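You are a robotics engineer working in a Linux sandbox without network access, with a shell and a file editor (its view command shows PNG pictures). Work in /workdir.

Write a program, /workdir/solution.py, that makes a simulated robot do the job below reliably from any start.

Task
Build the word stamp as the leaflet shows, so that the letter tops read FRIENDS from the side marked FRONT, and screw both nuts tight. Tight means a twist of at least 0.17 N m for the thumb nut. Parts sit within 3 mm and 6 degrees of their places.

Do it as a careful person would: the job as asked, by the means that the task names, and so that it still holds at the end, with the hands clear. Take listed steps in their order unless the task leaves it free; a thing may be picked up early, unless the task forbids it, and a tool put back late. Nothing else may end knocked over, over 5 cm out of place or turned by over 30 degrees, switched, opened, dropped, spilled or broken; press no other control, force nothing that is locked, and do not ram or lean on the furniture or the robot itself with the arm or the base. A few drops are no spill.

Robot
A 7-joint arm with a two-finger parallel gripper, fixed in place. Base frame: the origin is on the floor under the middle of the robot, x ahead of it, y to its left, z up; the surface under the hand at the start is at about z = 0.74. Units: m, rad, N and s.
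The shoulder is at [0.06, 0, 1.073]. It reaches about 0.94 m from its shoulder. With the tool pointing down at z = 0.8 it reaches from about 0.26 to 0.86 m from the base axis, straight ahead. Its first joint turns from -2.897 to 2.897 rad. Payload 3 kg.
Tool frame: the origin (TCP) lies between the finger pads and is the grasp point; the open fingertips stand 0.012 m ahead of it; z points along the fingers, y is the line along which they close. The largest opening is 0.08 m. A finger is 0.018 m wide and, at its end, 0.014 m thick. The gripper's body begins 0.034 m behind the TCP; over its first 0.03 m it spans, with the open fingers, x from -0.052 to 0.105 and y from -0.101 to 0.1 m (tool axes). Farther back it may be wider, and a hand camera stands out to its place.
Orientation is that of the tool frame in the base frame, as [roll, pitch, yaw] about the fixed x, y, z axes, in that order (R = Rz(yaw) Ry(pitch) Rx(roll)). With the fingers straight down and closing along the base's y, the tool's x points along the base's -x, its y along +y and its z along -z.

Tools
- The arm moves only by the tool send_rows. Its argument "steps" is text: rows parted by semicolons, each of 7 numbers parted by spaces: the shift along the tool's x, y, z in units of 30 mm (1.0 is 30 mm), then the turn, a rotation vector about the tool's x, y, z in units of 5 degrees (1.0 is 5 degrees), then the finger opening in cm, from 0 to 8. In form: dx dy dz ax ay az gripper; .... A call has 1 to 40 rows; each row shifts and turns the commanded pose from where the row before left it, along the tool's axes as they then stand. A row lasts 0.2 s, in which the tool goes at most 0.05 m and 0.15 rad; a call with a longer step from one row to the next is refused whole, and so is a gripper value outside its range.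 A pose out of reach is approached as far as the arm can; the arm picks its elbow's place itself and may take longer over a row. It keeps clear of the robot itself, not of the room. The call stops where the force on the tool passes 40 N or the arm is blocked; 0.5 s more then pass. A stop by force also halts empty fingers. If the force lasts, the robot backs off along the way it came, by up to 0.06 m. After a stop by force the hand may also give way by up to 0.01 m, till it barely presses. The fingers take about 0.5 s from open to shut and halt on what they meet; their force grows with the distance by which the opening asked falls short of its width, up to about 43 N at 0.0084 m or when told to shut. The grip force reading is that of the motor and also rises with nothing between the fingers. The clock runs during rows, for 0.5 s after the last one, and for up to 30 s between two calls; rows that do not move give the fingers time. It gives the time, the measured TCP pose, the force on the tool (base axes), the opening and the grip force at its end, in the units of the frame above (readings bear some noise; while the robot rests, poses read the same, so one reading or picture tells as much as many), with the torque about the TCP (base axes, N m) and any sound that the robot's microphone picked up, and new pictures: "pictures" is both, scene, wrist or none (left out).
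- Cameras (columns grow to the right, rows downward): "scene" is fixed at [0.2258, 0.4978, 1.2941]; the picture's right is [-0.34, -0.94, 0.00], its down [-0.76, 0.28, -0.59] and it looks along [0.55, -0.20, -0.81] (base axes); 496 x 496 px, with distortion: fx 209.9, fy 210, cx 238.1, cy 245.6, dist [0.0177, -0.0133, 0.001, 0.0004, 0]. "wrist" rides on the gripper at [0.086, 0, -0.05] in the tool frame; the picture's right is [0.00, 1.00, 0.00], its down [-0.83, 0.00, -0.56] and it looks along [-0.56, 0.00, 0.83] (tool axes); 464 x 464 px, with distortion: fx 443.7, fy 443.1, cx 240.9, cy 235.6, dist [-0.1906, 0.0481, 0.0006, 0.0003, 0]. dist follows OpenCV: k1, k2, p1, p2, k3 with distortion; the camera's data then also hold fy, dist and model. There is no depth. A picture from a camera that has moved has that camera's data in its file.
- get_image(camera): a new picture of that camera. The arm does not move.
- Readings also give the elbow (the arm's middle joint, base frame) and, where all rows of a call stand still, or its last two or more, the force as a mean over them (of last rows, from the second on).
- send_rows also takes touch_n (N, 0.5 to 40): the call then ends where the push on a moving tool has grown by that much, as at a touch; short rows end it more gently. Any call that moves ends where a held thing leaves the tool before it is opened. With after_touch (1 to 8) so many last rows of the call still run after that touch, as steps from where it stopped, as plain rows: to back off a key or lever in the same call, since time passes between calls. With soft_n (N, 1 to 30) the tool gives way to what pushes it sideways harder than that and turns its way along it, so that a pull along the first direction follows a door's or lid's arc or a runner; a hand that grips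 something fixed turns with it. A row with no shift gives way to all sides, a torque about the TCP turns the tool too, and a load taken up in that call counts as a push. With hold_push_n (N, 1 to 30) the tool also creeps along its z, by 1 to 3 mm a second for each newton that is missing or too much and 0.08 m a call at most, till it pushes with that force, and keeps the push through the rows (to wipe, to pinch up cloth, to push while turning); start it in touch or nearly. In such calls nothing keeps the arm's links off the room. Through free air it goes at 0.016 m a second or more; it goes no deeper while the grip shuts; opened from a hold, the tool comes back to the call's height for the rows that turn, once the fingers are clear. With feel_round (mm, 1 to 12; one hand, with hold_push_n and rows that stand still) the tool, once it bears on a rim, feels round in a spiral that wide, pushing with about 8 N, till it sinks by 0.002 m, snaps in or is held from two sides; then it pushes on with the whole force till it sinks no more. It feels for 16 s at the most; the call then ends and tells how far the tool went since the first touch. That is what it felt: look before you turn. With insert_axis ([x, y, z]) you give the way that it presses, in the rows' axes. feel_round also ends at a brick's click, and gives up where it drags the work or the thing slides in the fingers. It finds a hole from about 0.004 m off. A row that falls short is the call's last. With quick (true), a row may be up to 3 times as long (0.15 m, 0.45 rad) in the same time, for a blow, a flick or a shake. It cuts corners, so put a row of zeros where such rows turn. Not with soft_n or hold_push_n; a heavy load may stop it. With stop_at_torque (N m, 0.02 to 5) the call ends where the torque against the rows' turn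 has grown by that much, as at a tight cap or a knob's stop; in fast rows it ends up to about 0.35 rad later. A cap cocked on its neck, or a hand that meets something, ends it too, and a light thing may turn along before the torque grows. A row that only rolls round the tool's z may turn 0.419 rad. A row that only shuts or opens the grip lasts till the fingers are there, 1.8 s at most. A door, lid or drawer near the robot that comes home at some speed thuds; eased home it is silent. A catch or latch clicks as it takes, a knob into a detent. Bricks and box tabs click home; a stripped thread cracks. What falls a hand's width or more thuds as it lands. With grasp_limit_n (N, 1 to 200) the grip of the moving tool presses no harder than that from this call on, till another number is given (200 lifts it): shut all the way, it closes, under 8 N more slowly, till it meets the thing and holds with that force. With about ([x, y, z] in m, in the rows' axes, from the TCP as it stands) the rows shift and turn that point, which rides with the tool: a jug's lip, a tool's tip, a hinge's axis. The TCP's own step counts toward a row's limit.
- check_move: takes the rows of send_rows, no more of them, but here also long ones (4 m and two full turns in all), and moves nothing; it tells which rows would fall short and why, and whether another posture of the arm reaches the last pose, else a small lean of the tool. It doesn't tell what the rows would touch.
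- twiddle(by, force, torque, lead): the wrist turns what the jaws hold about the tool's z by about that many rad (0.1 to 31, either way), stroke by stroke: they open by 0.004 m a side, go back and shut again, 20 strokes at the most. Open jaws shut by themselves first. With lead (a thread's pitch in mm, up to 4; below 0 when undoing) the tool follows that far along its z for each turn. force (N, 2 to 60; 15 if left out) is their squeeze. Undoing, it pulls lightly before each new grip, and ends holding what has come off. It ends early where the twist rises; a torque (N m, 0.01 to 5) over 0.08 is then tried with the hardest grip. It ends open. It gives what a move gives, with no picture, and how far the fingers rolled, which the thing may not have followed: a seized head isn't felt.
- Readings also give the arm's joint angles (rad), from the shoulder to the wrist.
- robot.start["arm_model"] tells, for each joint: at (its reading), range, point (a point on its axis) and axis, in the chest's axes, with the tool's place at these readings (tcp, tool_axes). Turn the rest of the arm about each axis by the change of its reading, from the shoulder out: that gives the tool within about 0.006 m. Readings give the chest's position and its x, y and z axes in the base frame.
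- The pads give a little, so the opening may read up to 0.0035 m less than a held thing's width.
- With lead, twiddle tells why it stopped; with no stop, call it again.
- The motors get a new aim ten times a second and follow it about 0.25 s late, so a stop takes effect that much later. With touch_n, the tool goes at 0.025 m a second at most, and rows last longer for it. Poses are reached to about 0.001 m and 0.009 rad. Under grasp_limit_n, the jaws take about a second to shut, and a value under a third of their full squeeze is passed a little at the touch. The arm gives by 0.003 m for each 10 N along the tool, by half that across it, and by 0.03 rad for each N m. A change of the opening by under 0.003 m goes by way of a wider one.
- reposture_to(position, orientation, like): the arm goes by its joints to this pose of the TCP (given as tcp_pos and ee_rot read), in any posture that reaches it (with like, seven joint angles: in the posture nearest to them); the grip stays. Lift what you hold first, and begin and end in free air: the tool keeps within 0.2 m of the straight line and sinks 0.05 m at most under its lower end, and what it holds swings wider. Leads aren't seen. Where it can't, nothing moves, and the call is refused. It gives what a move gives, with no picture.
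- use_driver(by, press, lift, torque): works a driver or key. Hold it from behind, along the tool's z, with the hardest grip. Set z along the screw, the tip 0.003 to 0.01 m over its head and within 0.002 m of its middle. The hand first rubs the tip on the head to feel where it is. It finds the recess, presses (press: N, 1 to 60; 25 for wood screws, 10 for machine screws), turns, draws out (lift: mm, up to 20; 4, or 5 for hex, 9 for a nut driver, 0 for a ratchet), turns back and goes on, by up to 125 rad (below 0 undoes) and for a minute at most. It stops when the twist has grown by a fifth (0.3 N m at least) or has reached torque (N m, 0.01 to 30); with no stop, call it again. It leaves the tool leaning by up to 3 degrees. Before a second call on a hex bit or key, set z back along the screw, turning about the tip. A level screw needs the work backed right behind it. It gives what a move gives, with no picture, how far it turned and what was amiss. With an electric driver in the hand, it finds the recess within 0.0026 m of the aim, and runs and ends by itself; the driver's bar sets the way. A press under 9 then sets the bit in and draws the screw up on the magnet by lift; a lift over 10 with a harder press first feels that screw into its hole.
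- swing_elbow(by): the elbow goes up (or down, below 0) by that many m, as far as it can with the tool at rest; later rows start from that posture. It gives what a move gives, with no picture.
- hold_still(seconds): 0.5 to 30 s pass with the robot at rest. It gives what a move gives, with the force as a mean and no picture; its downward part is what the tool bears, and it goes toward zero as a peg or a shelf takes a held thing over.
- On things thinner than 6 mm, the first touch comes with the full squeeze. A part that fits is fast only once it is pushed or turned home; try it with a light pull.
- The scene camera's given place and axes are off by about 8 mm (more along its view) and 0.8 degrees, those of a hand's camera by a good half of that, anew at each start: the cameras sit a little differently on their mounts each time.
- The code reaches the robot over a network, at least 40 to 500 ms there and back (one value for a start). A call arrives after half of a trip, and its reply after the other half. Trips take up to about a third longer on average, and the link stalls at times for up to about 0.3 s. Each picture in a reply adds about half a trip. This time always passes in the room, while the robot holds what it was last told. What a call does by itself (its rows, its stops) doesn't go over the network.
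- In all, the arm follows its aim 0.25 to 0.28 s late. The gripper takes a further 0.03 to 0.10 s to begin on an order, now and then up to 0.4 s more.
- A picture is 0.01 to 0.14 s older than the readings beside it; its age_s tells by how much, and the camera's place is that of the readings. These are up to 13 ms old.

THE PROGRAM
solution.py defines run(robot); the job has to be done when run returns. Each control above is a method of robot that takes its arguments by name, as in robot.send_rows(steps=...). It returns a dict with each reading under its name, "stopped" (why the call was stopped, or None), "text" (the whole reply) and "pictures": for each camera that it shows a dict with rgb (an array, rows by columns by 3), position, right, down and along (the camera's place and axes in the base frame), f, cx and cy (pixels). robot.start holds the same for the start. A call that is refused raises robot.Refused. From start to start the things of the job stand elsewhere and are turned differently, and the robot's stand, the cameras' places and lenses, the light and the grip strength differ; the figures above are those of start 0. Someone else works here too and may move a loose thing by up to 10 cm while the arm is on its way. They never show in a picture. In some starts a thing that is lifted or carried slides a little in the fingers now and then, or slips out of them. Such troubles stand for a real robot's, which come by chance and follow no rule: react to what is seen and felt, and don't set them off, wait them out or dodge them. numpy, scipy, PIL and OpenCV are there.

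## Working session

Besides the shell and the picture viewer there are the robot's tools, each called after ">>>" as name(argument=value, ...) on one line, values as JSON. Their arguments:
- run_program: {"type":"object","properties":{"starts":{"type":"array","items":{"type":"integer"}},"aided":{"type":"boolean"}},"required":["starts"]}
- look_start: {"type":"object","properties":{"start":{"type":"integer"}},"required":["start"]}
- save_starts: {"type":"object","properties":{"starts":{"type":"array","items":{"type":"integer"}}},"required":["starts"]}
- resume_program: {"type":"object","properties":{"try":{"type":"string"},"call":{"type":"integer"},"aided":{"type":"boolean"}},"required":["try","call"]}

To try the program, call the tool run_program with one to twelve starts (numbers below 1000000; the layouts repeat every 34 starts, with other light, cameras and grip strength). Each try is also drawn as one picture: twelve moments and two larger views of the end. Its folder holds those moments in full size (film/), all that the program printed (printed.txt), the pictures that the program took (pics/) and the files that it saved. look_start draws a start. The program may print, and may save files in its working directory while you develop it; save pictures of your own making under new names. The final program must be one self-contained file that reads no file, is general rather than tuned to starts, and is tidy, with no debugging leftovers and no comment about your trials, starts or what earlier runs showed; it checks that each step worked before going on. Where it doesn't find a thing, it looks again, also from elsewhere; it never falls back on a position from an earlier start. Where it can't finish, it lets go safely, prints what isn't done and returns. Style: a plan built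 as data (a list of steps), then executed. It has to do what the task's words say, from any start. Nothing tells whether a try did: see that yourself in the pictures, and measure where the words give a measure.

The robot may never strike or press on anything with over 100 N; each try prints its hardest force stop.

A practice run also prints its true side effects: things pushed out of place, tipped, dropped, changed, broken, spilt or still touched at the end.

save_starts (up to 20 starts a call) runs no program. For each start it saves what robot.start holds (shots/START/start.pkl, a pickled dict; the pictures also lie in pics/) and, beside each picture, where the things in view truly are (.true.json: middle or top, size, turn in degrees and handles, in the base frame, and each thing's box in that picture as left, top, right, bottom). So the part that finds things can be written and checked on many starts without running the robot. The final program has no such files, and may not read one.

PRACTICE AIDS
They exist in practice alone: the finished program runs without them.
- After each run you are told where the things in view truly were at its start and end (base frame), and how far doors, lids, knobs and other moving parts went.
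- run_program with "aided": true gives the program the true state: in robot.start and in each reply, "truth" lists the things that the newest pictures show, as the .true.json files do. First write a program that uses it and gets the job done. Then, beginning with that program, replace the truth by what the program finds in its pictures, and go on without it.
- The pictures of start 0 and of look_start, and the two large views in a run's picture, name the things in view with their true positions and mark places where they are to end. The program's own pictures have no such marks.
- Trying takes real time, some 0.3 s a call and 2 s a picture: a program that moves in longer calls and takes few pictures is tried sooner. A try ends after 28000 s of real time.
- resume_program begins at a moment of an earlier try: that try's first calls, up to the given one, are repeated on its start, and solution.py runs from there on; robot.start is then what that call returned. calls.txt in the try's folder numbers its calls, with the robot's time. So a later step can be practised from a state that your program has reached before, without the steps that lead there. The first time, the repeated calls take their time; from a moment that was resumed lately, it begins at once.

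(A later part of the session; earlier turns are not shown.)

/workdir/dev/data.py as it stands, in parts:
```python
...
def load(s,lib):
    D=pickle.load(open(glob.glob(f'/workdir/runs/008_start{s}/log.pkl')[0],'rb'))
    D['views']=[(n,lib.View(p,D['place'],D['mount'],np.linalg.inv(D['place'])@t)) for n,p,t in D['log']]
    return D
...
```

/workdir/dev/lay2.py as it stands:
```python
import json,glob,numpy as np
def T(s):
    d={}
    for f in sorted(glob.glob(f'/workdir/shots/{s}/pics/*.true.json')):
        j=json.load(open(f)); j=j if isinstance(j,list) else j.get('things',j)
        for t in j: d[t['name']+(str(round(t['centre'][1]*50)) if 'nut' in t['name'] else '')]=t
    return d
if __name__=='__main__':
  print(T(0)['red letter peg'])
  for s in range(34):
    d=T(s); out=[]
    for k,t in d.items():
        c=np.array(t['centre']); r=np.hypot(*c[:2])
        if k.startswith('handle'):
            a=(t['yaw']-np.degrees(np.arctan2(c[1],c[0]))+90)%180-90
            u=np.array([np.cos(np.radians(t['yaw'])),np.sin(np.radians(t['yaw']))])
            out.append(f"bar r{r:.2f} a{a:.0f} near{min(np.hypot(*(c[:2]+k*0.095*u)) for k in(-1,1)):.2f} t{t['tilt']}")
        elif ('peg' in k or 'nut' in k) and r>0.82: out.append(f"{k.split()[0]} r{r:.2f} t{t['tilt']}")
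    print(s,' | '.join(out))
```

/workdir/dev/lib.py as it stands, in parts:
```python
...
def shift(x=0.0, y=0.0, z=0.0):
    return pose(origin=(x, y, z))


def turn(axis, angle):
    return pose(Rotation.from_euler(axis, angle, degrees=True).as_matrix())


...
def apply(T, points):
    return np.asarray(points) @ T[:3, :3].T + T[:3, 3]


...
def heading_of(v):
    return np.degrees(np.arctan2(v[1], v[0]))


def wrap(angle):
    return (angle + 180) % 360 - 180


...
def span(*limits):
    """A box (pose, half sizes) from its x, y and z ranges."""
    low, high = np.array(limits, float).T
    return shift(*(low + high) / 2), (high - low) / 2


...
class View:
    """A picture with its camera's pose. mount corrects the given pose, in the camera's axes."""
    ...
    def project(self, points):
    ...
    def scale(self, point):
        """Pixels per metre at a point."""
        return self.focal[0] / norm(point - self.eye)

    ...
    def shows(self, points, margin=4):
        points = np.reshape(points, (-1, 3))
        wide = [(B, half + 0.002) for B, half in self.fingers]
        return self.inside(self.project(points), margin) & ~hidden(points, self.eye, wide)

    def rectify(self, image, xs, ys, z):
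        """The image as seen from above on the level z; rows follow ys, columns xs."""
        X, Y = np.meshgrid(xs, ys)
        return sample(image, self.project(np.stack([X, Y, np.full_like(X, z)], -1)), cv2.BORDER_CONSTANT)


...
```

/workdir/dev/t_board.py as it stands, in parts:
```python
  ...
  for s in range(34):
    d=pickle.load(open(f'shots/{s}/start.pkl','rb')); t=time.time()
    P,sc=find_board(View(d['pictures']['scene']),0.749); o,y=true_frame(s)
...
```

View /workdir/runs/009_start0/film.png

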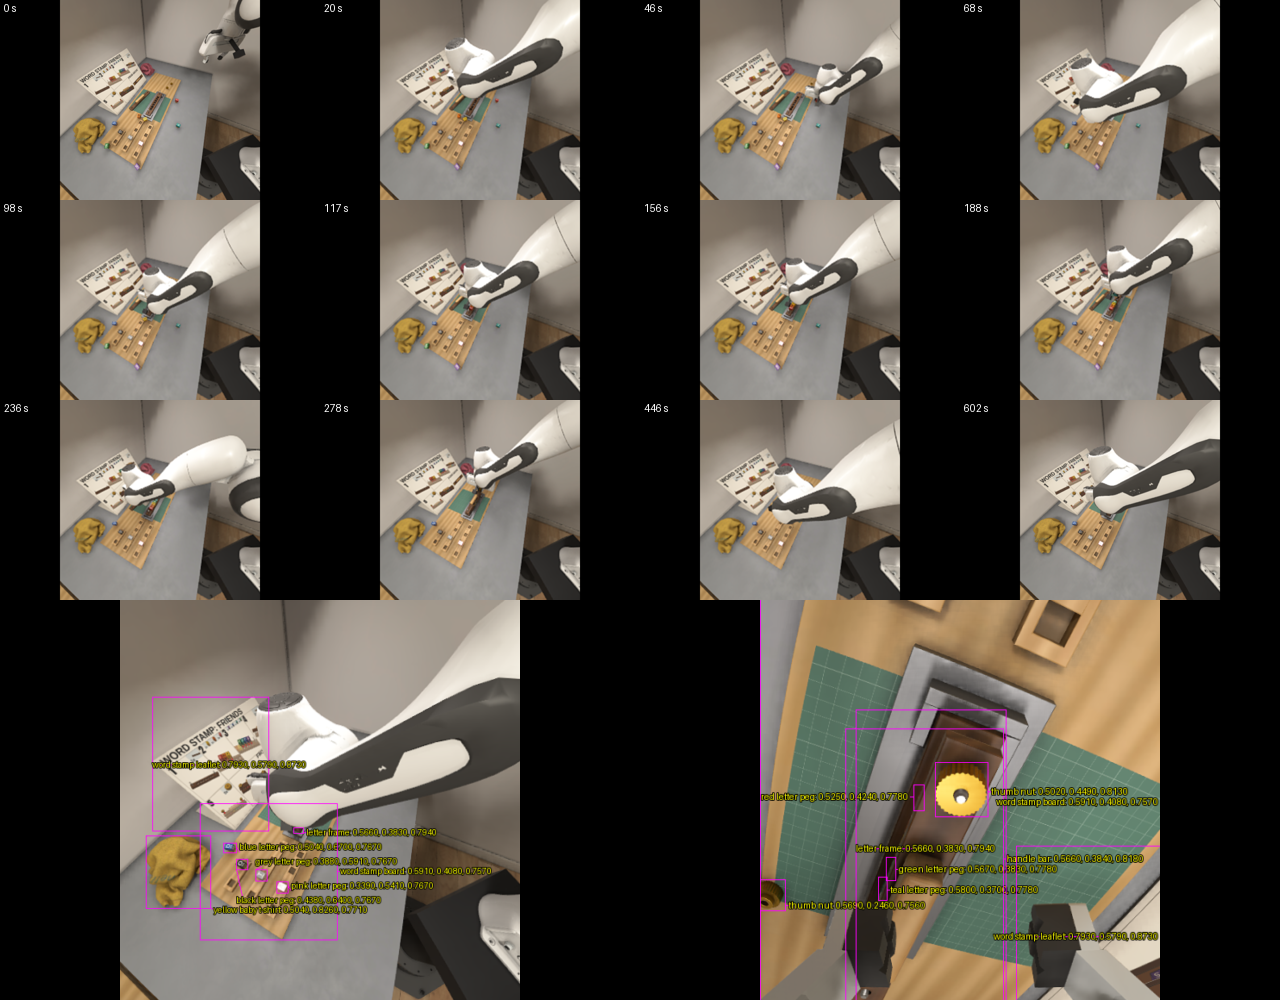

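```bash
cd /workdir; for s in 0 21; do echo == $s; grep -E '^(twiddle|insert|hover|grip|feel|stopped|the fingers|rolled|turned)' runs/009_start$s/log.txt | cut -c1-230 | tail -n +$([ $s = 0 ] && echo 30 || echo 24) | grep -v '^stopped in row'; done; tail -22 runs/009_start0/log.txt | cut -c1-300
cat > dev/m2.py <<'E'
import sys,pickle,cv2,numpy as np
D=pickle.load(open(sys.argv[1]+'/log.pkl','rb')); keys=sys.argv[3].split(','); cols=int(sys.argv[2])
ims=[]
for i,(n,p,*r) in enumerate(D['log']):
    if any(k in n for k in keys):
        im=p['rgb'][...,::-1].copy(); cv2.putText(im,f'{i} {n}',(2,12),0,0.45,(0,255,255),1); ims.append(im)
ims=ims[:12]
while len(ims)%cols: ims.append(ims[0]*0)
cv2.imwrite('dev/a.png',np.vstack([np.hstack(ims[i:i+cols]) for i in range(0,len(ims),cols)]))
E
python dev/m2.py runs/009_start0 4 "nut pre,nut grip,nut hover,nut on,bar hover,bar in,bar lifted,nut after"
```

```text
== 0
grip t 267.5 p [205.7 -23.3 -14. ] F [-2.2, -3.4, -0.6] M [-0.03, -0.01, 0.04] gap 0.0196 ff 43.0 stop None
hover t 275.9 p [92.9 -0.1 64.3] F [0.5, 0.2, -1.0] M [0.0, -0.05, 0.02] gap 0.0196 ff 42.9 stop None
insert t 278.1 p [92.8  0.3 55.9] F [1.3, -0.3, -1.1] M [0.03, -0.01, -0.02] gap 0.0196 ff 43.5 stop stopped in row 7: the force on the tool changed by as much as was asked; the commanded pose now lies on the row's line, as far al
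twiddle t 297.9 p [94.5  1.2 53.9] F [1.3, 0.9, -0.1] M [0.0, -0.07, 0.03] gap 0.0047 ff 14.7 stop the grip shut on nothing
stopped: the grip shut on nothing
grip t 314.3 p [268.4 -42.8 -16.8] F [0.5, 2.6, 2.7] M [-0.01, 0.0, 0.01] gap 0.021 ff 43.0 stop None
hover t 322.3 p [-92.   -0.3  63.9] F [-0.5, 0.1, -1.0] M [-0.01, 0.01, -0.02] gap 0.021 ff 42.8 stop None
insert t 324.2 p [-91.9  -0.2  58.2] F [-0.5, -0.1, -0.1] M [0.02, -0.03, 0.01] gap 0.021 ff 42.8 stop stopped in row 5: the force on the tool changed by as much as was asked; the commanded pose now lies on the row's line, as far 
twiddle t 386.7 p [-91.1  -1.5  55.6] F [-0.2, 0.2, -0.1] M [0.0, -0.07, -0.02] gap 0.0342 ff 0.0 stop None
twiddle t 446.5 p [-90.9  -0.7  54.3] F [0.0, 0.3, 0.8] M [-0.02, 0.02, 0.0] gap 0.0342 ff 0.1 stop None
twiddle t 507.4 p [-91.5  -0.5  52.3] F [0.6, -0.3, 0.5] M [0.02, -0.01, 0.02] gap 0.0338 ff 0.0 stop None
twiddle t 573.3 p [-92.8  -0.8  51.7] F [0.2, 0.0, 0.2] M [0.0, -0.02, -0.02] gap 0.0321 ff 0.0 stop None
twiddle t 599.0 p [-92.7  -0.   51.3] F [0.3, -0.2, 0.1] M [-0.01, -0.01, 0.01] gap 0.0338 ff 0.2 stop the twist at the wrist rose to the torque asked for
stopped: the twist at the wrist rose to the torque asked for
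== 21
grip t 225.7 p [ -71.1 -169.3   -8.2] F [0.4, -0.5, 0.7] M [0.0, 0.01, -0.01] gap 0.0235 ff 23.7 stop None
hover t 235.0 p [61.5  0.3 38.9] F [0.5, 0.4, 0.3] M [0.0, -0.02, -0.01] gap 0.0235 ff 23.9 stop None
insert t 237.7 p [60.9  0.6 12.3] F [-1.5, -1.9, 0.1] M [-0.07, 0.03, 0.03] gap 0.0235 ff 23.9 stop None
grip t 256.6 p [-58.8  96.2  -6.9] F [0.7, -0.1, 1.5] M [0.04, 0.02, -0.02] gap 0.02 ff 24.2 stop None
hover t 268.9 p [28.1  0.5 73. ] F [-1.0, 0.3, -1.1] M [-0.01, -0.01, 0.02] gap 0.02 ff 24.0 stop None
insert t 270.8 p [27.7  0.6 66.1] F [-0.6, 0.6, -1.5] M [-0.03, -0.01, -0.01] gap 0.02 ff 24.5 stop stopped in row 6: the force on the tool changed by as much as was asked; the commanded pose now lies on the row's line, as far alo
feel t 289.5 p [26.2 -0.5 40.1] F [-0.9, 0.5, 7.9] M [-0.09, -0.1, -0.01] gap 0.02 ff 23.8 stop None
grip t 301.3 p [199.8 -42.4 -19.1] F [0.8, -0.2, 0.5] M [-0.03, 0.01, -0.02] gap 0.0216 ff 23.5 stop None
hover t 307.5 p [91.9 -0.1 64.6] F [0.4, 0.4, -0.3] M [0.03, 0.0, 0.01] gap 0.0216 ff 24.0 stop None
insert t 309.7 p [92.7 -0.1 52.4] F [-0.9, 0.2, 0.8] M [-0.01, 0.03, -0.02] gap 0.0216 ff 24.0 stop None
twiddle t 377.4 p [91.8 -0.2 49.8] F [0.3, -0.6, 0.4] M [-0.01, 0.01, 0.03] gap 0.0343 ff 0.0 stop None
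twiddle t 445.4 p [91.7 -0.3 46.6] F [-0.8, -0.5, 0.9] M [-0.01, 0.0, 0.03] gap 0.0339 ff 0.1 stop None
twiddle t 512.3 p [92.5 -1.2 44.9] F [0.3, 0.8, -0.1] M [-0.01, -0.01, 0.0] gap 0.0315 ff 0.0 stop the twist at the wrist rose to the torque asked for
stopped: the twist at the wrist rose to the torque asked for
grip t 528.3 p [282.8 -41.9 -18.4] F [-0.1, -0.4, 0.6] M [0.01, 0.03, 0.0] gap 0.0212 ff 23.5 stop None
hover t 540.2 p [-92.5  -0.1  64.8] F [0.2, -1.4, 0.4] M [0.0, 0.01, 0.03] gap 0.0212 ff 23.9 stop None
insert t 542.3 p [-92.6   0.6  57.3] F [-0.1, -0.5, -0.2] M [0.0, 0.0, -0.03] gap 0.0211 ff 24.5 stop stopped in row 7: the force on the tool changed by as much as was asked; the commanded pose now lies on the row's line, as far a
twiddle t 603.0 p [-94.   -2.3  62.7] F [-0.1, -0.1, -0.9] M [-0.01, -0.02, 0.01] gap 0.034 ff 0.1 stop None
twiddle t 671.0 p [-95.5  -4.8  68.4] F [0.5, -0.1, -0.6] M [-0.02, -0.01, 0.0] gap 0.0319 ff 0.0 stop None
twiddle t 738.5 p [-98.2  -5.4  69.3] F [-0.3, -0.3, 0.6] M [-0.01, 0.0, 0.02] gap 0.0319 ff 0.0 stop None
twiddle t 806.7 p [-100.1   -4.3   69.1] F [0.3, -0.5, 0.6] M [0.0, -0.01, -0.03] gap 0.0319 ff 0.1 stop None
twiddle t 875.3 p [-101.7   -4.8   69.2] F [0.2, 0.3, -0.4] M [0.0, 0.02, -0.02] gap 0.0319 ff 0.1 stop None
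twiddle t 942.9 p [-103.    -3.6   68.9] F [0.8, 0.6, -0.5] M [0.0, 0.03, -0.01] gap 0.0319 ff 0.0 stop None
twiddle t 970.9 p [-104.1   -4.5   65.5] F [0.4, -0.1, -0.5] M [0.0, -0.01, 0.0] gap 0.0 ff 19.0 stop the grip shut on nothing
stopped: the grip shut on nothing
elbow: [0.1773, 0.2223, 1.2811]
chest position: [0.0002, 0.0001, 1.0729]
chest axes: [[1.0, 0.0, 0.0], [0.0, 1.0, 0.0], [0.0, 0.0, 1.0]]
stops so far: 2, the hardest at 41 N
fingers rolled: 15.708
strokes: 6
twiddle t 599.0 p [-92.7  -0.   51.3] F [0.3, -0.2, 0.1] M [-0.01, -0.01, 0.01] gap 0.0338 ff 0.2 stop the twist at the wrist rose to the torque asked for
2, 0.8299]
ee_rot: [3.14, -0.002, 2.749]
wrist_force: [0.3, -0.2, 0.1]
mean force: [-0.09, 0.11, -0.05]
moment: [-0.01, -0.01, 0.01]
finger_gap: 0.0338
finger_force: 0.2
joint angles: [0.965, 0.59, -0.176, 1.906, 0.162, 0.658, 1.082]
elbow: [0.2101, 0.194, 1.2931]
chest position: [0.0002, 0.0001, 1.0729]
chest axes: [[1.0, 0.0, 0.0], [0.0, 1.0, 0.0], [0.0, 0.0, 1.0]]
stops so far: 2, the hardest at 41 N
fingers rolled: 1.745
strokes: 3
stopped: the twist at the wrist rose to the torque asked for
```

View /workdir/dev/a.png

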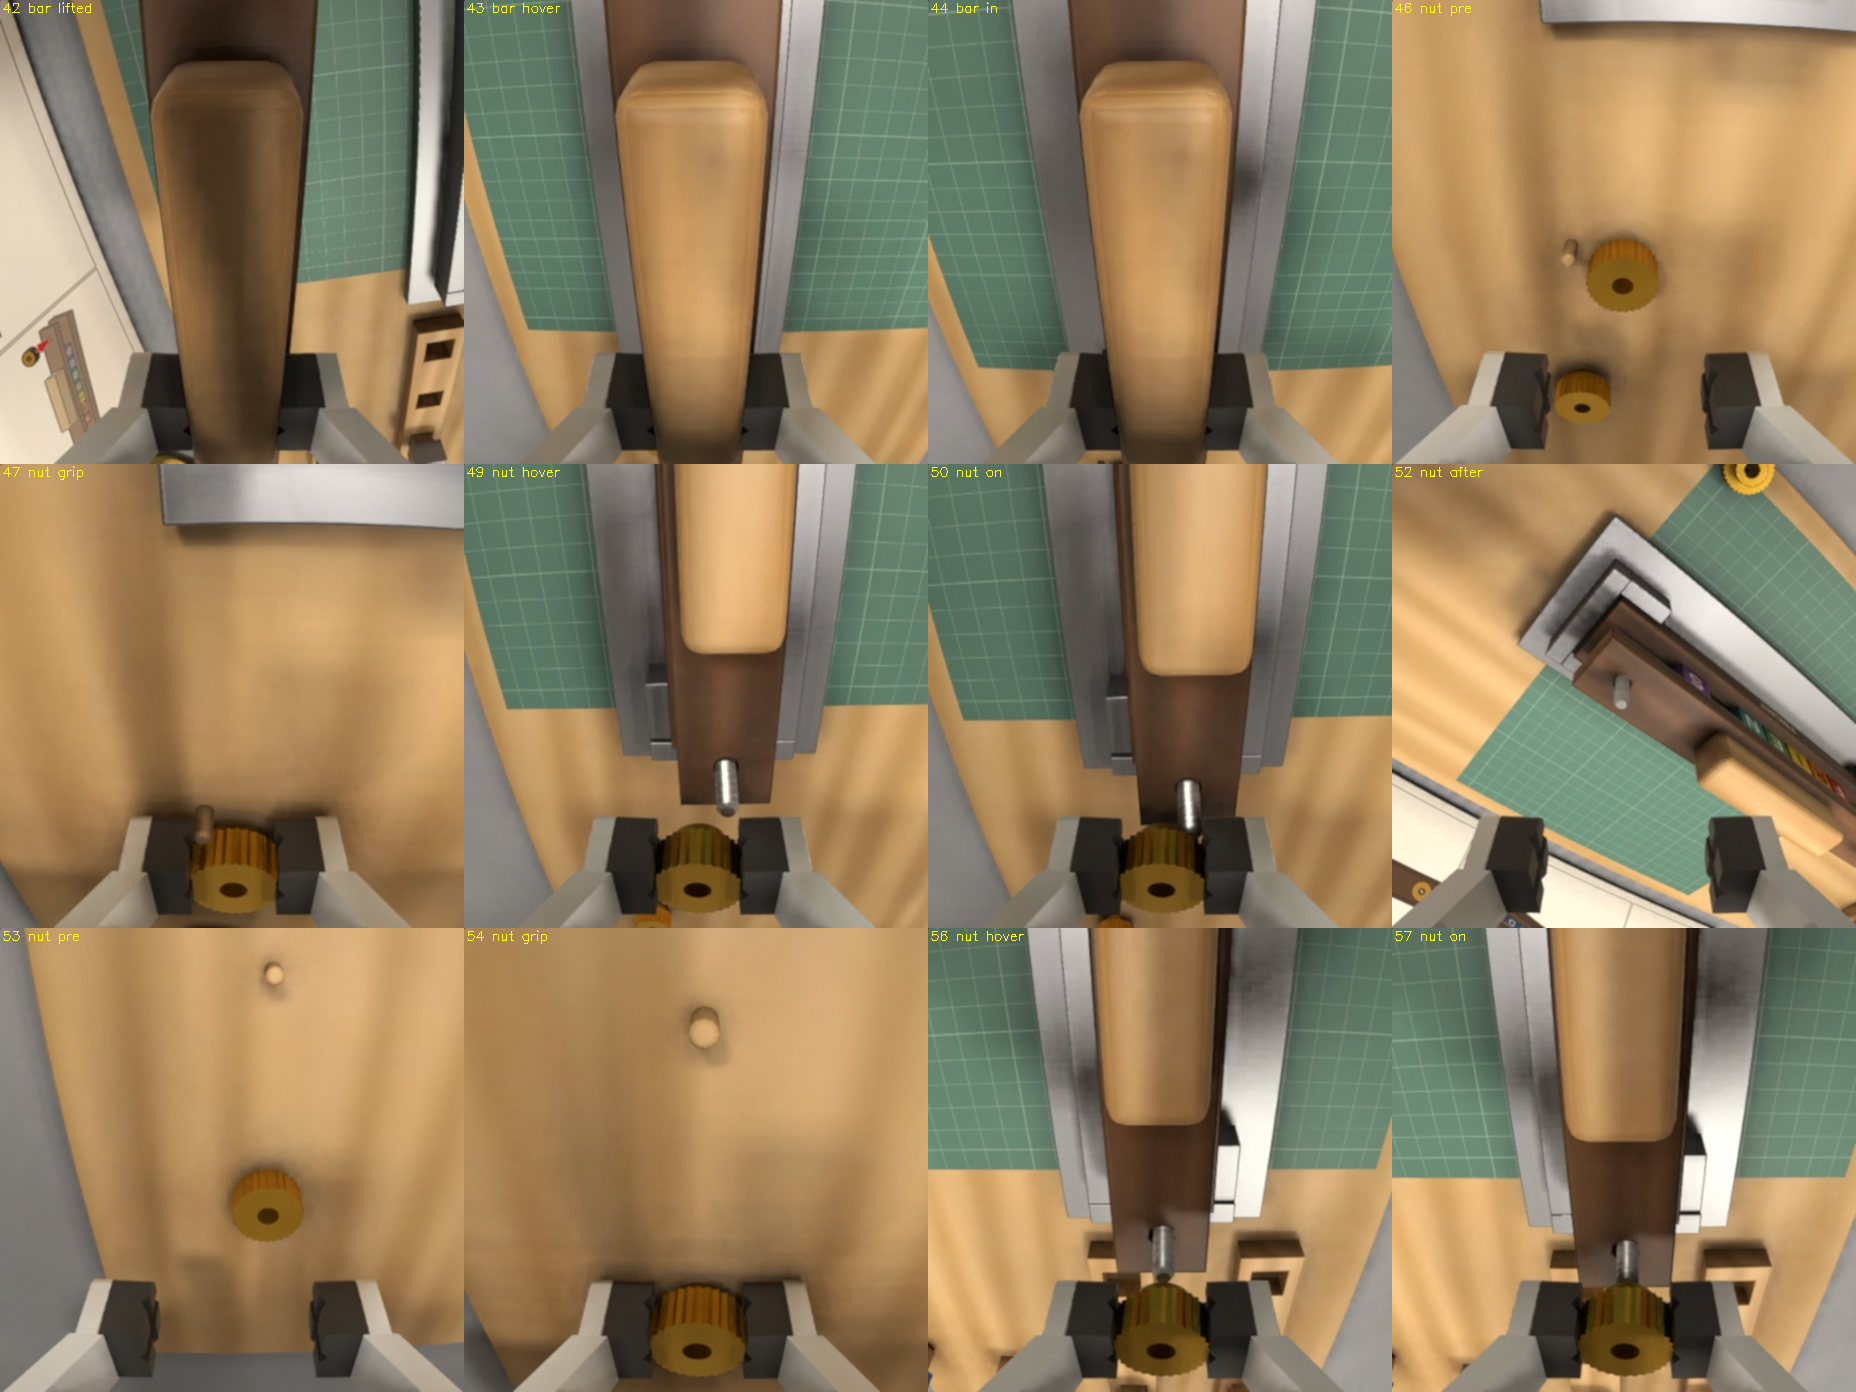

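```bash
cd /workdir; cat > dev/t1.py <<'E'
import sys,pickle; sys.path.insert(0,'/workdir/dev')
from lib import *
for s in sys.argv[2:]:
  D=pickle.load(open(f'runs/{sys.argv[1]}_start{s}/log.pkl','rb')); P=inv(D['place']); print('==',s); last=None
  for i,(n,p,tool,gap,tr) in enumerate(D['log']):
    o=[]
    for t in tr:
        c=(apply(P,t['centre'])*1e3).round(1)
        if t['name']=='letter frame':
            if last is None or norm(c-last)>1.5: o.append(f"FRAME {c} {t['yaw']}"); last=c
        if 'nut' in n and t['name']=='thumb nut' and c[2]>20: o.append(f"nut {c} {t['yaw']} {t['tilt']}")
        if n in('bar after','bar in') and t['name']=='handle bar': o.append(f"bar {c} {t['tilt']}")
        if n.endswith(('after',)) and t['name'].startswith(n.split()[0]+' letter'): o.append(f"peg {c} {t['tilt']}")
    if o: print(i,n,((P@tool)[:3,3]*1e3).round(1),*o)
E
python dev/t1.py 009 0 21 33; python dev/m2.py runs/009_start21 4 "hover,miss"; cp dev/a.png dev/b.png; python dev/m2.py runs/009_start0 4 "yellow,nut tw"
```

```text
== 0
0 red pre [ 106.8 -139.9   40.9] FRAME [ 0.8  1.1 15.4] -45.0
5 red after [-55.7  -0.5  86. ] peg [-57.9   0.5  -0.6] 0
12 orange after [-34.    0.5  86.1] peg [-39.5   0.5  -0.6] 0
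19 yellow after [-15.7  -1.1  91.4] peg [-17.6  -0.3  -0.6] 0
25 green in [ 4.2 -0.6 14.3] FRAME [ 1.5 -1.  15.4] -45.0
26 green after [ 5.1 -0.7 83.1] peg [ 0.8 -0.3 -0.6] 0
33 teal after [24.2 -0.6 87. ] peg [20.6 -1.8 -0.6] 0
39 purple after [62.  -0.1 83.4] peg [59.5  0.3 -0.6] 0
44 bar in [28.3 -0.7 48. ] bar [ 0.1 -1.  39.4] 0
45 bar after [ 27.2  -1.6 118.8] bar [ 0.1 -1.  34.4] 0
47 nut grip [205.7 -23.3 -14. ] FRAME [ 0.8  6.8 15.4] -44.0
48 nut lifted [205.8 -22.7  86.9] nut [212.2 -22.7  79.4] 24.0 1
49 nut hover [92.9 -0.1 64.3] nut [99.1  0.2 57.4] 24.0 2
50 nut on [92.8  0.3 55.9] nut [99.1  0.2 48.4] 24.0 2
51 nut tw [94.5  1.2 53.9] FRAME [ 0.1  4.6 17.4] -44.0
52 nut after [ 94.8   0.5 124. ] FRAME [ 0.1  6.1 15.4] -44.0
54 nut grip [268.4 -42.8 -16.8] FRAME [ 0.1 -1.  15.4] -45.0
55 nut lifted [269.3 -43.   83.1] nut [270.8 -43.3  78.4] 135.0 1
56 nut hover [-92.   -0.3  63.9] nut [-93.9  -0.1  58.4] -45.0 2
57 nut on [-91.9  -0.2  58.2] nut [-93.9  -0.1  52.4] -45.0 2
58 nut tw [-91.1  -1.5  55.6] nut [-90.4  -0.8  39.4] -86.0 0
59 nut tw [-90.9  -0.7  54.3] nut [-90.4  -0.8  36.4] 95.0 0
60 nut tw [-91.5  -0.5  52.3] nut [-90.4  -0.8  34.4] 25.0 0
61 nut tw [-92.8  -0.8  51.7] nut [-91.8  -0.8  34.4] -87.0 0
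62 nut tw [-92.7  -0.   51.3] nut [-91.8   0.6  34.4] -87.0 0
63 nut after [-93.2   0.7 121.3] nut [-91.8   0.6  34.4] -87.0 0
== 21
0 red pre [-257.8 -150.4   37.6] FRAME [-0.5  0.4 12.4] -45.0
6 red after [-58.3  -0.6  80.4] peg [-59.9  -0.4  -3.6] 0
12 orange after [-35.6   0.5  82.8] peg [-40.1  -0.6  -3.6] 0
19 yellow after [-17.4  -1.5  81.8] peg [-21.   -0.1  -3.6] 0
25 green after [-0.7 -1.1 82. ] peg [-0.6 -1.  -3.6] 0
31 teal after [22.6 -0.9 80.8] peg [19.3  0.2 -3.6] 0
38 blue after [41.7 -0.8 80.9] peg [39.  -1.4 -3.6] 0
44 purple after [59.6 -0.6 80.6] peg [58.2  0.6 -3.6] 0
50 bar in [26.2 -0.5 40.1] bar [-2.  -1.  31.4] 0
51 bar after [ 26.8  -1.9 104.4] bar [-2.  -1.  31.4] 0
54 nut lifted [199.7 -43.2  80.7] nut [199.2 -43.2  74.4] 135.0 0
55 nut hover [91.9 -0.1 64.6] nut [91.4 -0.4 58.4] 135.0 0
56 nut on [92.7 -0.1 52.4] nut [92.1  0.3 46.4] 135.0 0
57 nut tw [91.8 -0.2 49.8] nut [92.8 -0.5 35.4] 86.0 0
58 nut tw [91.7 -0.3 46.6] nut [92.1 -1.2 32.4] 107.0 0
59 nut tw [92.5 -1.2 44.9] nut [92.1 -1.2 30.4] -169.0 0
60 nut after [ 92.1  -1.2 114.4] nut [92.1 -1.2 30.4] -169.0 0
61 nut pre [284.6 -41.3  27.3] nut [92.1 -1.2 30.4] -169.0 0
62 nut grip [282.8 -41.9 -18.4] nut [92.1 -1.2 30.4] -169.0 0
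63 nut lifted [283.3 -41.9  81.2] nut [92.1 -1.2 30.4] -169.0 0 nut [283.3 -41.9  75.4] 129.0 0
64 nut hover [-92.5  -0.1  64.8] nut [92.1 -1.2 30.4] -169.0 0 nut [-92.5  -0.1  58.4] -50.0 0
65 nut on [-92.6   0.6  57.3] nut [92.1 -1.2 30.4] -169.0 0 nut [-93.2   0.6  51.4] -51.0 2
66 nut tw [-94.   -2.3  62.7] nut [92.1 -1.2 30.4] -169.0 0 nut [-92.5  -1.5  50.4] -108.0 6
67 nut tw [-95.5  -4.8  68.4] nut [92.1 -1.2 30.4] -169.0 0 nut [-95.3  -2.9  50.4] -108.0 6
68 nut tw [-98.2  -5.4  69.3] nut [92.1 -1.2 30.4] -169.0 0 nut [-98.9  -3.6  51.4] -109.0 6
69 nut tw [-100.1   -4.3   69.1] nut [92.1 -1.2 30.4] -169.0 0 nut [-98.2  -5.7  51.4] -110.0 6
70 nut tw [-101.7   -4.8   69.2] nut [92.1 -1.2 30.4] -169.0 0 nut [-99.6  -5.7  51.4] -111.0 6
71 nut tw [-103.    -3.6   68.9] nut [91.4 -0.4 30.4] -169.0 0 nut [-99.6  -5.7  51.4] -111.0 6
72 nut tw [-104.1   -4.5   65.5] nut [91.4 -0.4 30.4] -169.0 0
73 nut after [-102.7   -4.   136.7] nut [91.4 -0.4 30.4] -169.0 0
== 33
0 red pre [-86.4  96.   47.8] FRAME [ 0.9  0.5 14.5] -90.0
5 red after [-54.8  -1.   81.5] peg [-57.1  -0.4  -1.5] 0
11 orange after [-36.4  -0.5  83.7] peg [-37.1  -0.5  -1.5] 0
13 yellow grip [-149.6  -10.5    6.1] FRAME [-2.1  3.5 14.5] -90.0
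18 yellow after [-18.    2.3  86.9] peg [-22.1   2.5  -1.5] 0
25 green after [ 0.6  2.8 84. ] peg [-3.1  3.5 -1.5] 0
32 teal after [20.6  3.  88.8] peg [16.9  3.5 -1.5] 0
```

View /workdir/dev/a.png

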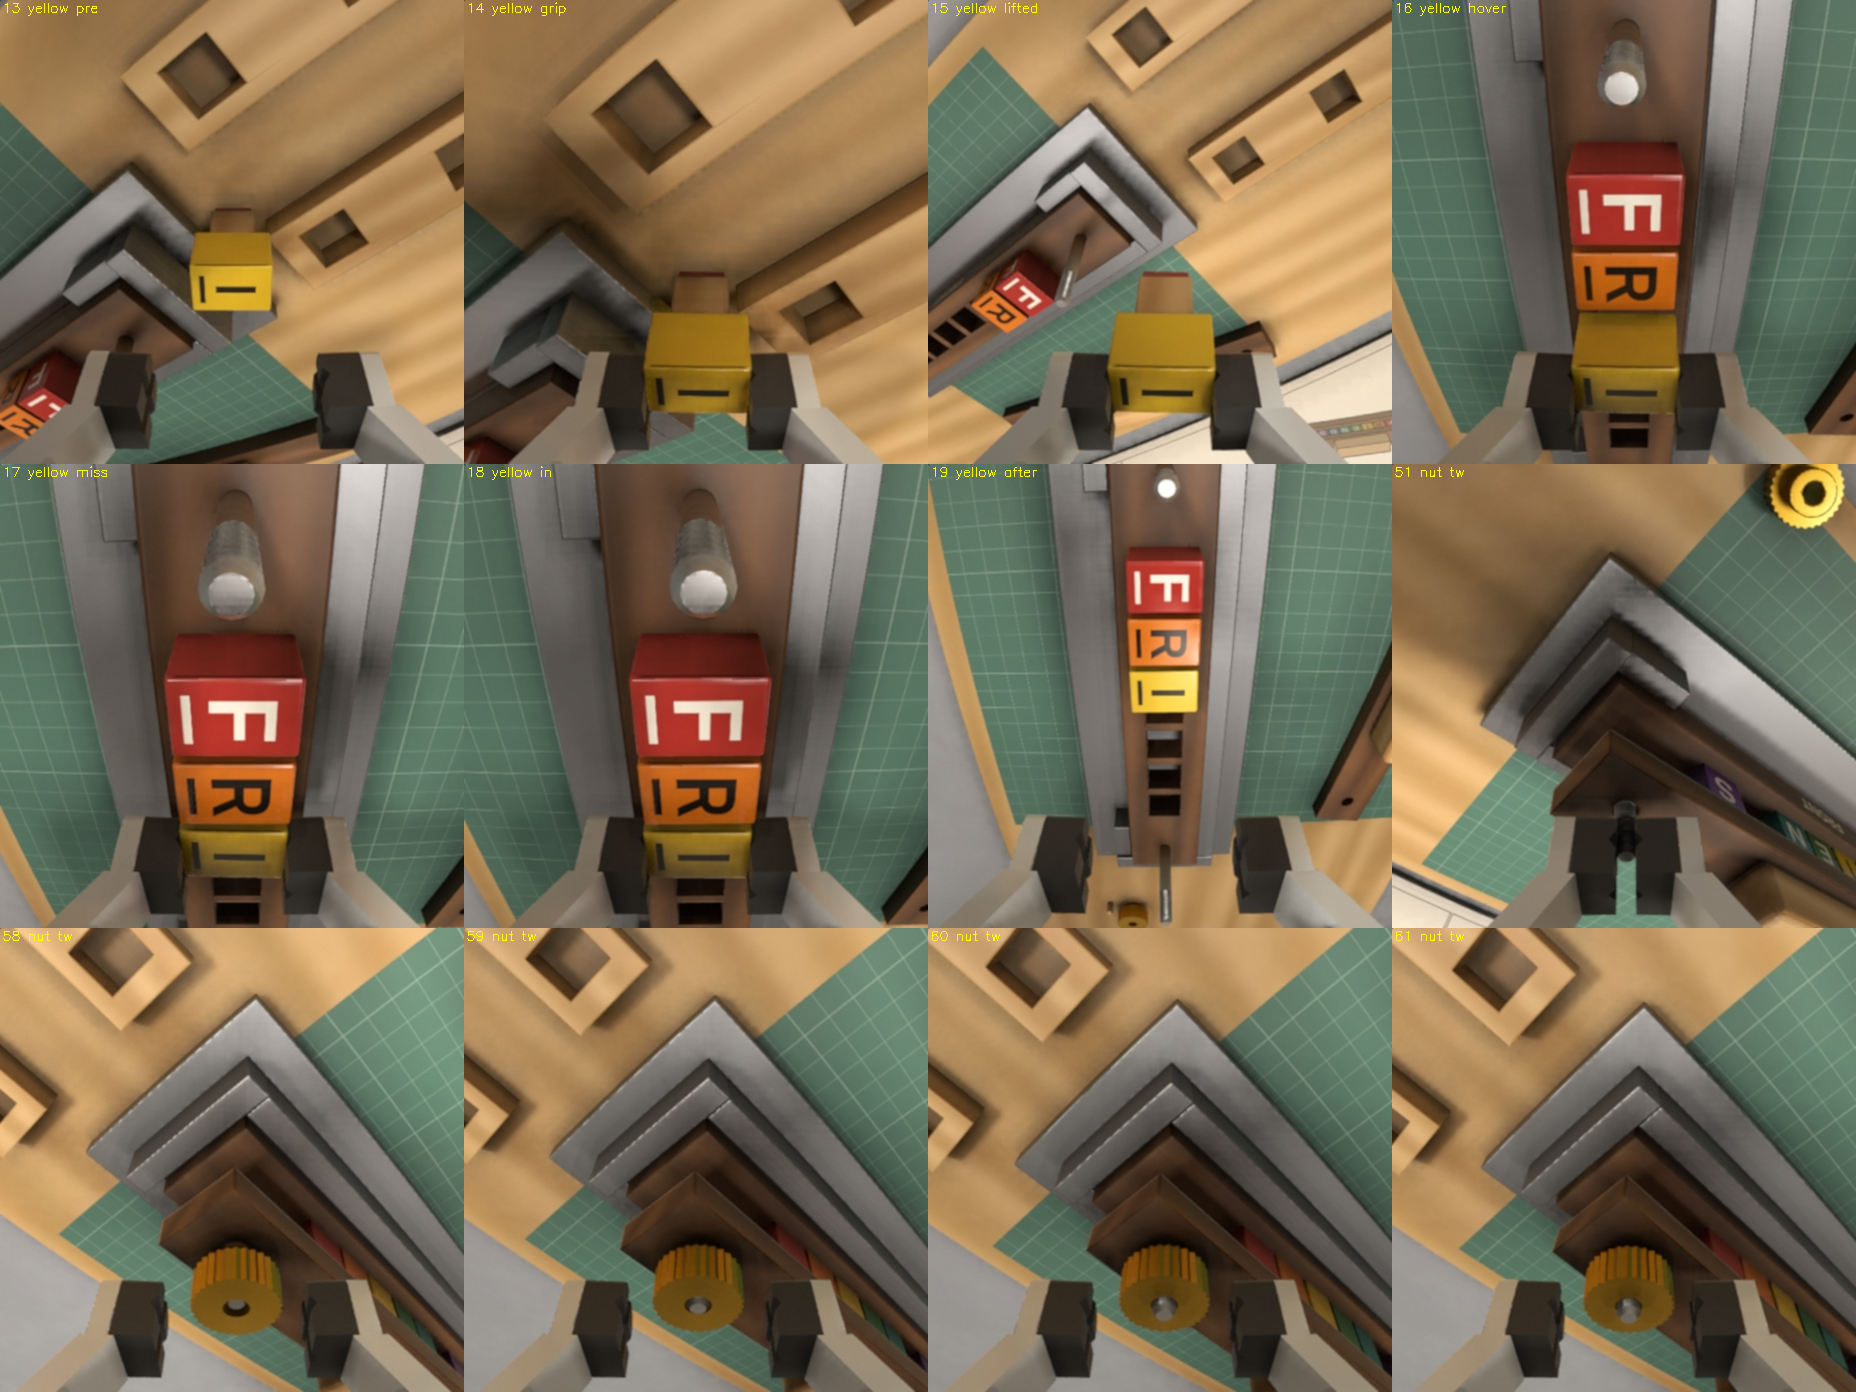

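```bash
cd /workdir; python -c "import matplotlib; print(matplotlib.__version__)"; cat > dev/col.py <<'E'
import sys,pickle; sys.path.insert(0,'/workdir/dev')
import lib,data
from lib import *
S={}
def mask(v,T,box,er=2):
    pts=apply(T@box[0],np.array(list(product((-1,1),repeat=3)))*box[1])
    if not v.shows(pts).all(): return None
    m=np.zeros(v.rgb.shape[:2],np.uint8); cv2.fillConvexPoly(m,cv2.convexHull(v.project(pts).round().astype(np.int32)),1)
    return cv2.erode(m,np.ones((2*er+1,)*2,np.uint8))>0
rng=np.random.default_rng(0)
for s in data.STARTS:
    D=data.load(s,lib); P=inv(D['place']); y0=heading_of(D['place'][:,0])
    px=np.vstack([v.rgb[::4,::4].reshape(-1,3) for n,v in D['views'] if n=='survey'])
    sat=(px.max(1)-px.min(1))/(px.max(1)+1); g=px[(sat<0.2)&(px.max(1)>70)&(px.max(1)<220)]
    w=np.median(g/g.mean(1,keepdims=True),0); print(s,w.round(3),np.median(g))
    off=apply(P,D['truth']['letter frame']['centre'])-[0,0,0.0155]
    for n,v in D['views']:
        rgb=cv2.GaussianBlur(v.rgb/w,(0,0),0.7)
        def add(k,m,N=150):
            if m is not None and m.sum()>5: p=rgb[m]; S.setdefault(k,[]).append(p[rng.integers(0,len(p),N)])
        for k,t in D['truth'].items():
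            if 'size' not in t: continue
            T=shift(*apply(P,t['centre'])-off)@turn('z',t['yaw']-y0)
            e=1+int(v.scale(T[:3,3])*0.0012)
            if 'peg' in k and t['tilt']==0: add(k.split()[0],mask(v,T,span((-.0087,.0087),(-.0119,.0119),(.001,.0185)),e))
            if 'peg' in k and t['tilt']==180: add('rubber',mask(v,T,span((-.006,.006),(-.006,.006),(.0175,.0185)),e),400)
            if 'nut' in k: add('brass',mask(v,T,span((-.0078,.0078),(-.0078,.0078),(-.0025,.0075)),e))
            if k=='handle bar' and not t['tilt']:
                for x in(-.07,.07): add('brown',mask(v,T,span((x-.012,x+.012),(-.014,.014),(-.016,-.006)),e))
                add('handle',mask(v,T,span((-.04,.04),(-.008,.008),(-.005,.014)),e))
        I=np.eye(4)
        for x,y in((.16,-.06),(.32,.0),(.3,.12),(-.2,.14),(-.14,-.08),(-.36,.0)): add('wood',mask(v,I,span((x-.01,x+.01),(y-.01,y+.01),(-.03,-.03)),0),60)
        for x,y in((0,-.07),(0.05,.1),(-.05,.07)): add('mat',mask(v,I,span((x-.01,x+.01),(y-.01,y+.01),(-.03,-.03)),0),60)
        for x,y in((0,-.2),(0.2,-.2),(-.4,-.15)): add('table',mask(v,I,span((x-.01,x+.01),(y-.01,y+.01),(-.039,-.039)),0),60)
pickle.dump(S,open('dev/col.pkl','wb'))
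tiles=[]
for k,p in S.items():
    p=np.vstack(p); h=cv2.cvtColor((p[None]/255).astype(np.float32),cv2.COLOR_RGB2HSV)[0]
    im=np.full((300,460,3),255,np.uint8)
    c=np.degrees(np.angle(np.sum(h[:,1]**2*np.exp(1j*np.radians(h[:,0])))))
    c=round(c/10)*10
    for d in range(-40,41,10): cv2.line(im,(230+d*5,0),(230+d*5,300),(220,220,220)); cv2.putText(im,str((c+d)%360),(218+d*5,296),0,0.35,(0,0,0))
    for q in range(0,11,2): cv2.line(im,(0,285-q*27),(460,285-q*27),(220,220,220))
    for (H,Sa,V),col in zip(h,p): cv2.circle(im,(int(230+wrap(H-c)*5),int(285-Sa*270)),0,[int(x) for x in np.clip(col[::-1]*0.85,0,255)],-1)
    cv2.putText(im,k,(3,28),0,0.6,(0,0,0),2); tiles.append(im)
while len(tiles)%4: tiles.append(tiles[0]*0)
cv2.imwrite('dev/a.png',np.vstack([np.hstack(tiles[i:i+4]) for i in range(0,len(tiles),4)]))
E
python dev/col.py
```

```text
8 [0.991 1.012 0.997] 138.0
10 [0.987 1.034 0.979] 116.0
38 [0.936 1.024 1.04 ] 150.0
45 [1.033 1.013 0.955] 114.0
49 [1.019 1.016 0.965] 120.0
51 [0.975 1.014 1.011] 131.0
52 [0.988 1.007 1.005] 136.0
56 [1.048 1.022 0.93 ] 124.0Traceback (most recent call last):
  File "<string>", line 1, in <module>
    import matplotlib; print(matplotlib.__version__)
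    ^^^^^^^^^^^^^^^^^
ModuleNotFoundError: No module named 'matplotlib'
```

View /workdir/dev/a.png

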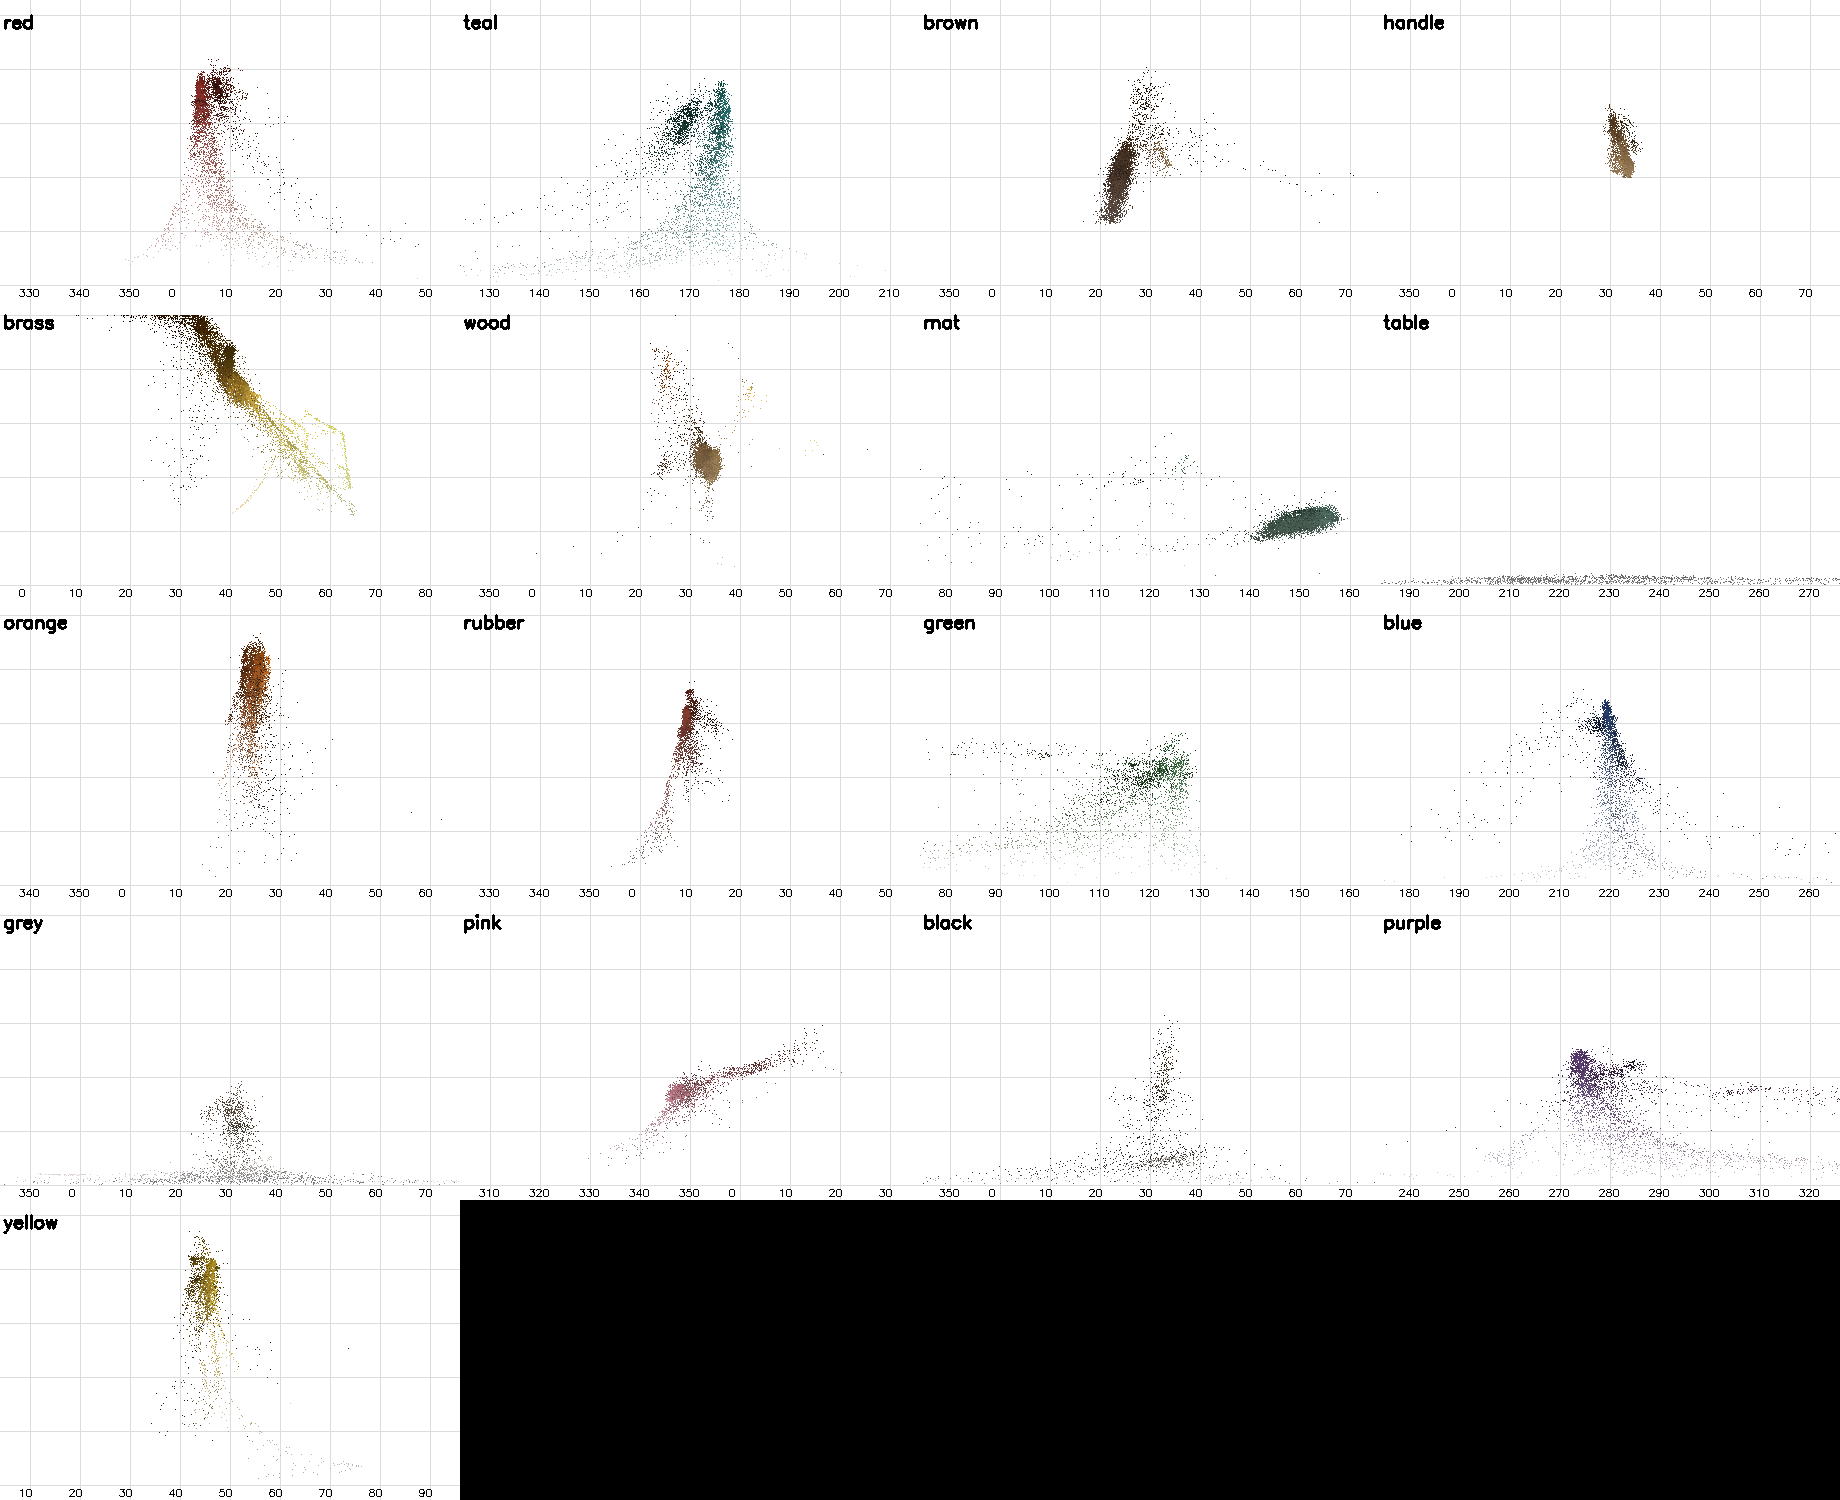

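```bash
cd /workdir; cat > dev/wall.py <<'E'
import sys,pickle; sys.path.insert(0,'/workdir/dev')
import lib,data
from lib import *
from lay2 import T as truth
ims=[]
for s in (0,5,10,18,24,28,32,33):
    d=pickle.load(open(f'shots/{s}/start.pkl','rb')); t=truth(s); f=t.get('letter frame') or t['word stamp board']
    P=shift(*f['centre'][:2],0.779)@turn('z',f['yaw'])
    v=View(d['pictures']['scene'],P)
    xs=np.arange(-0.8,0.9,0.0037); ys=np.arange(0.6,-0.6,-0.0037)
    im=v.rectify(v.rgb,xs,ys,-0.039)[...,::-1].astype(np.uint8).copy()
    for x in np.arange(-0.6,0.81,0.2): cv2.line(im,(int((x+0.8)/0.0037),0),(int((x+0.8)/0.0037),8),(0,255,255)); cv2.putText(im,f'{x:.1f}',(int((x+0.8)/0.0037)-10,20),0,0.35,(0,255,255))
    for y in np.arange(-0.4,0.5,0.2): cv2.putText(im,f'{y:.1f}',(0,int((0.6-y)/0.0037)+4),0,0.35,(0,255,255))
    b=apply(inv(P),[0,0,0]); cv2.circle(im,(int((b[0]+0.8)/0.0037),int((0.6-b[1])/0.0037)),4,(0,0,255),-1)
    cv2.putText(im,f'{s} {f["yaw"]}',(30,40),0,0.5,(0,255,255)); ims.append(im)
cv2.imwrite('dev/a.png',np.vstack([np.hstack(ims[i:i+4]) for i in (0,4)]))
for s in range(34):
    t=truth(s); f=t.get('letter frame') or t['word stamp board']; P=inv(shift(*f['centre'][:2],0.779)@turn('z',f['yaw']))
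    print(s,f['yaw'],f['centre'][2],[(k[:12],apply(P,v['centre']).round(2).tolist()) for k,v in t.items() if not any(w in k for w in('peg','nut','bar','frame','board'))])
E
python dev/wall.py | awk 'NR<=34 && NR%3==1' | cut -c1-200
```

```text
Traceback (most recent call last):
  File "/workdir/dev/wall.py", line 7, in <module>
    d=pickle.load(open(f'shots/{s}/start.pkl','rb')); t=truth(s); f=t.get('letter frame') or t['word stamp board']
                                                                                             ~^^^^^^^^^^^^^^^^^^^^
KeyError: 'word stamp board'
```

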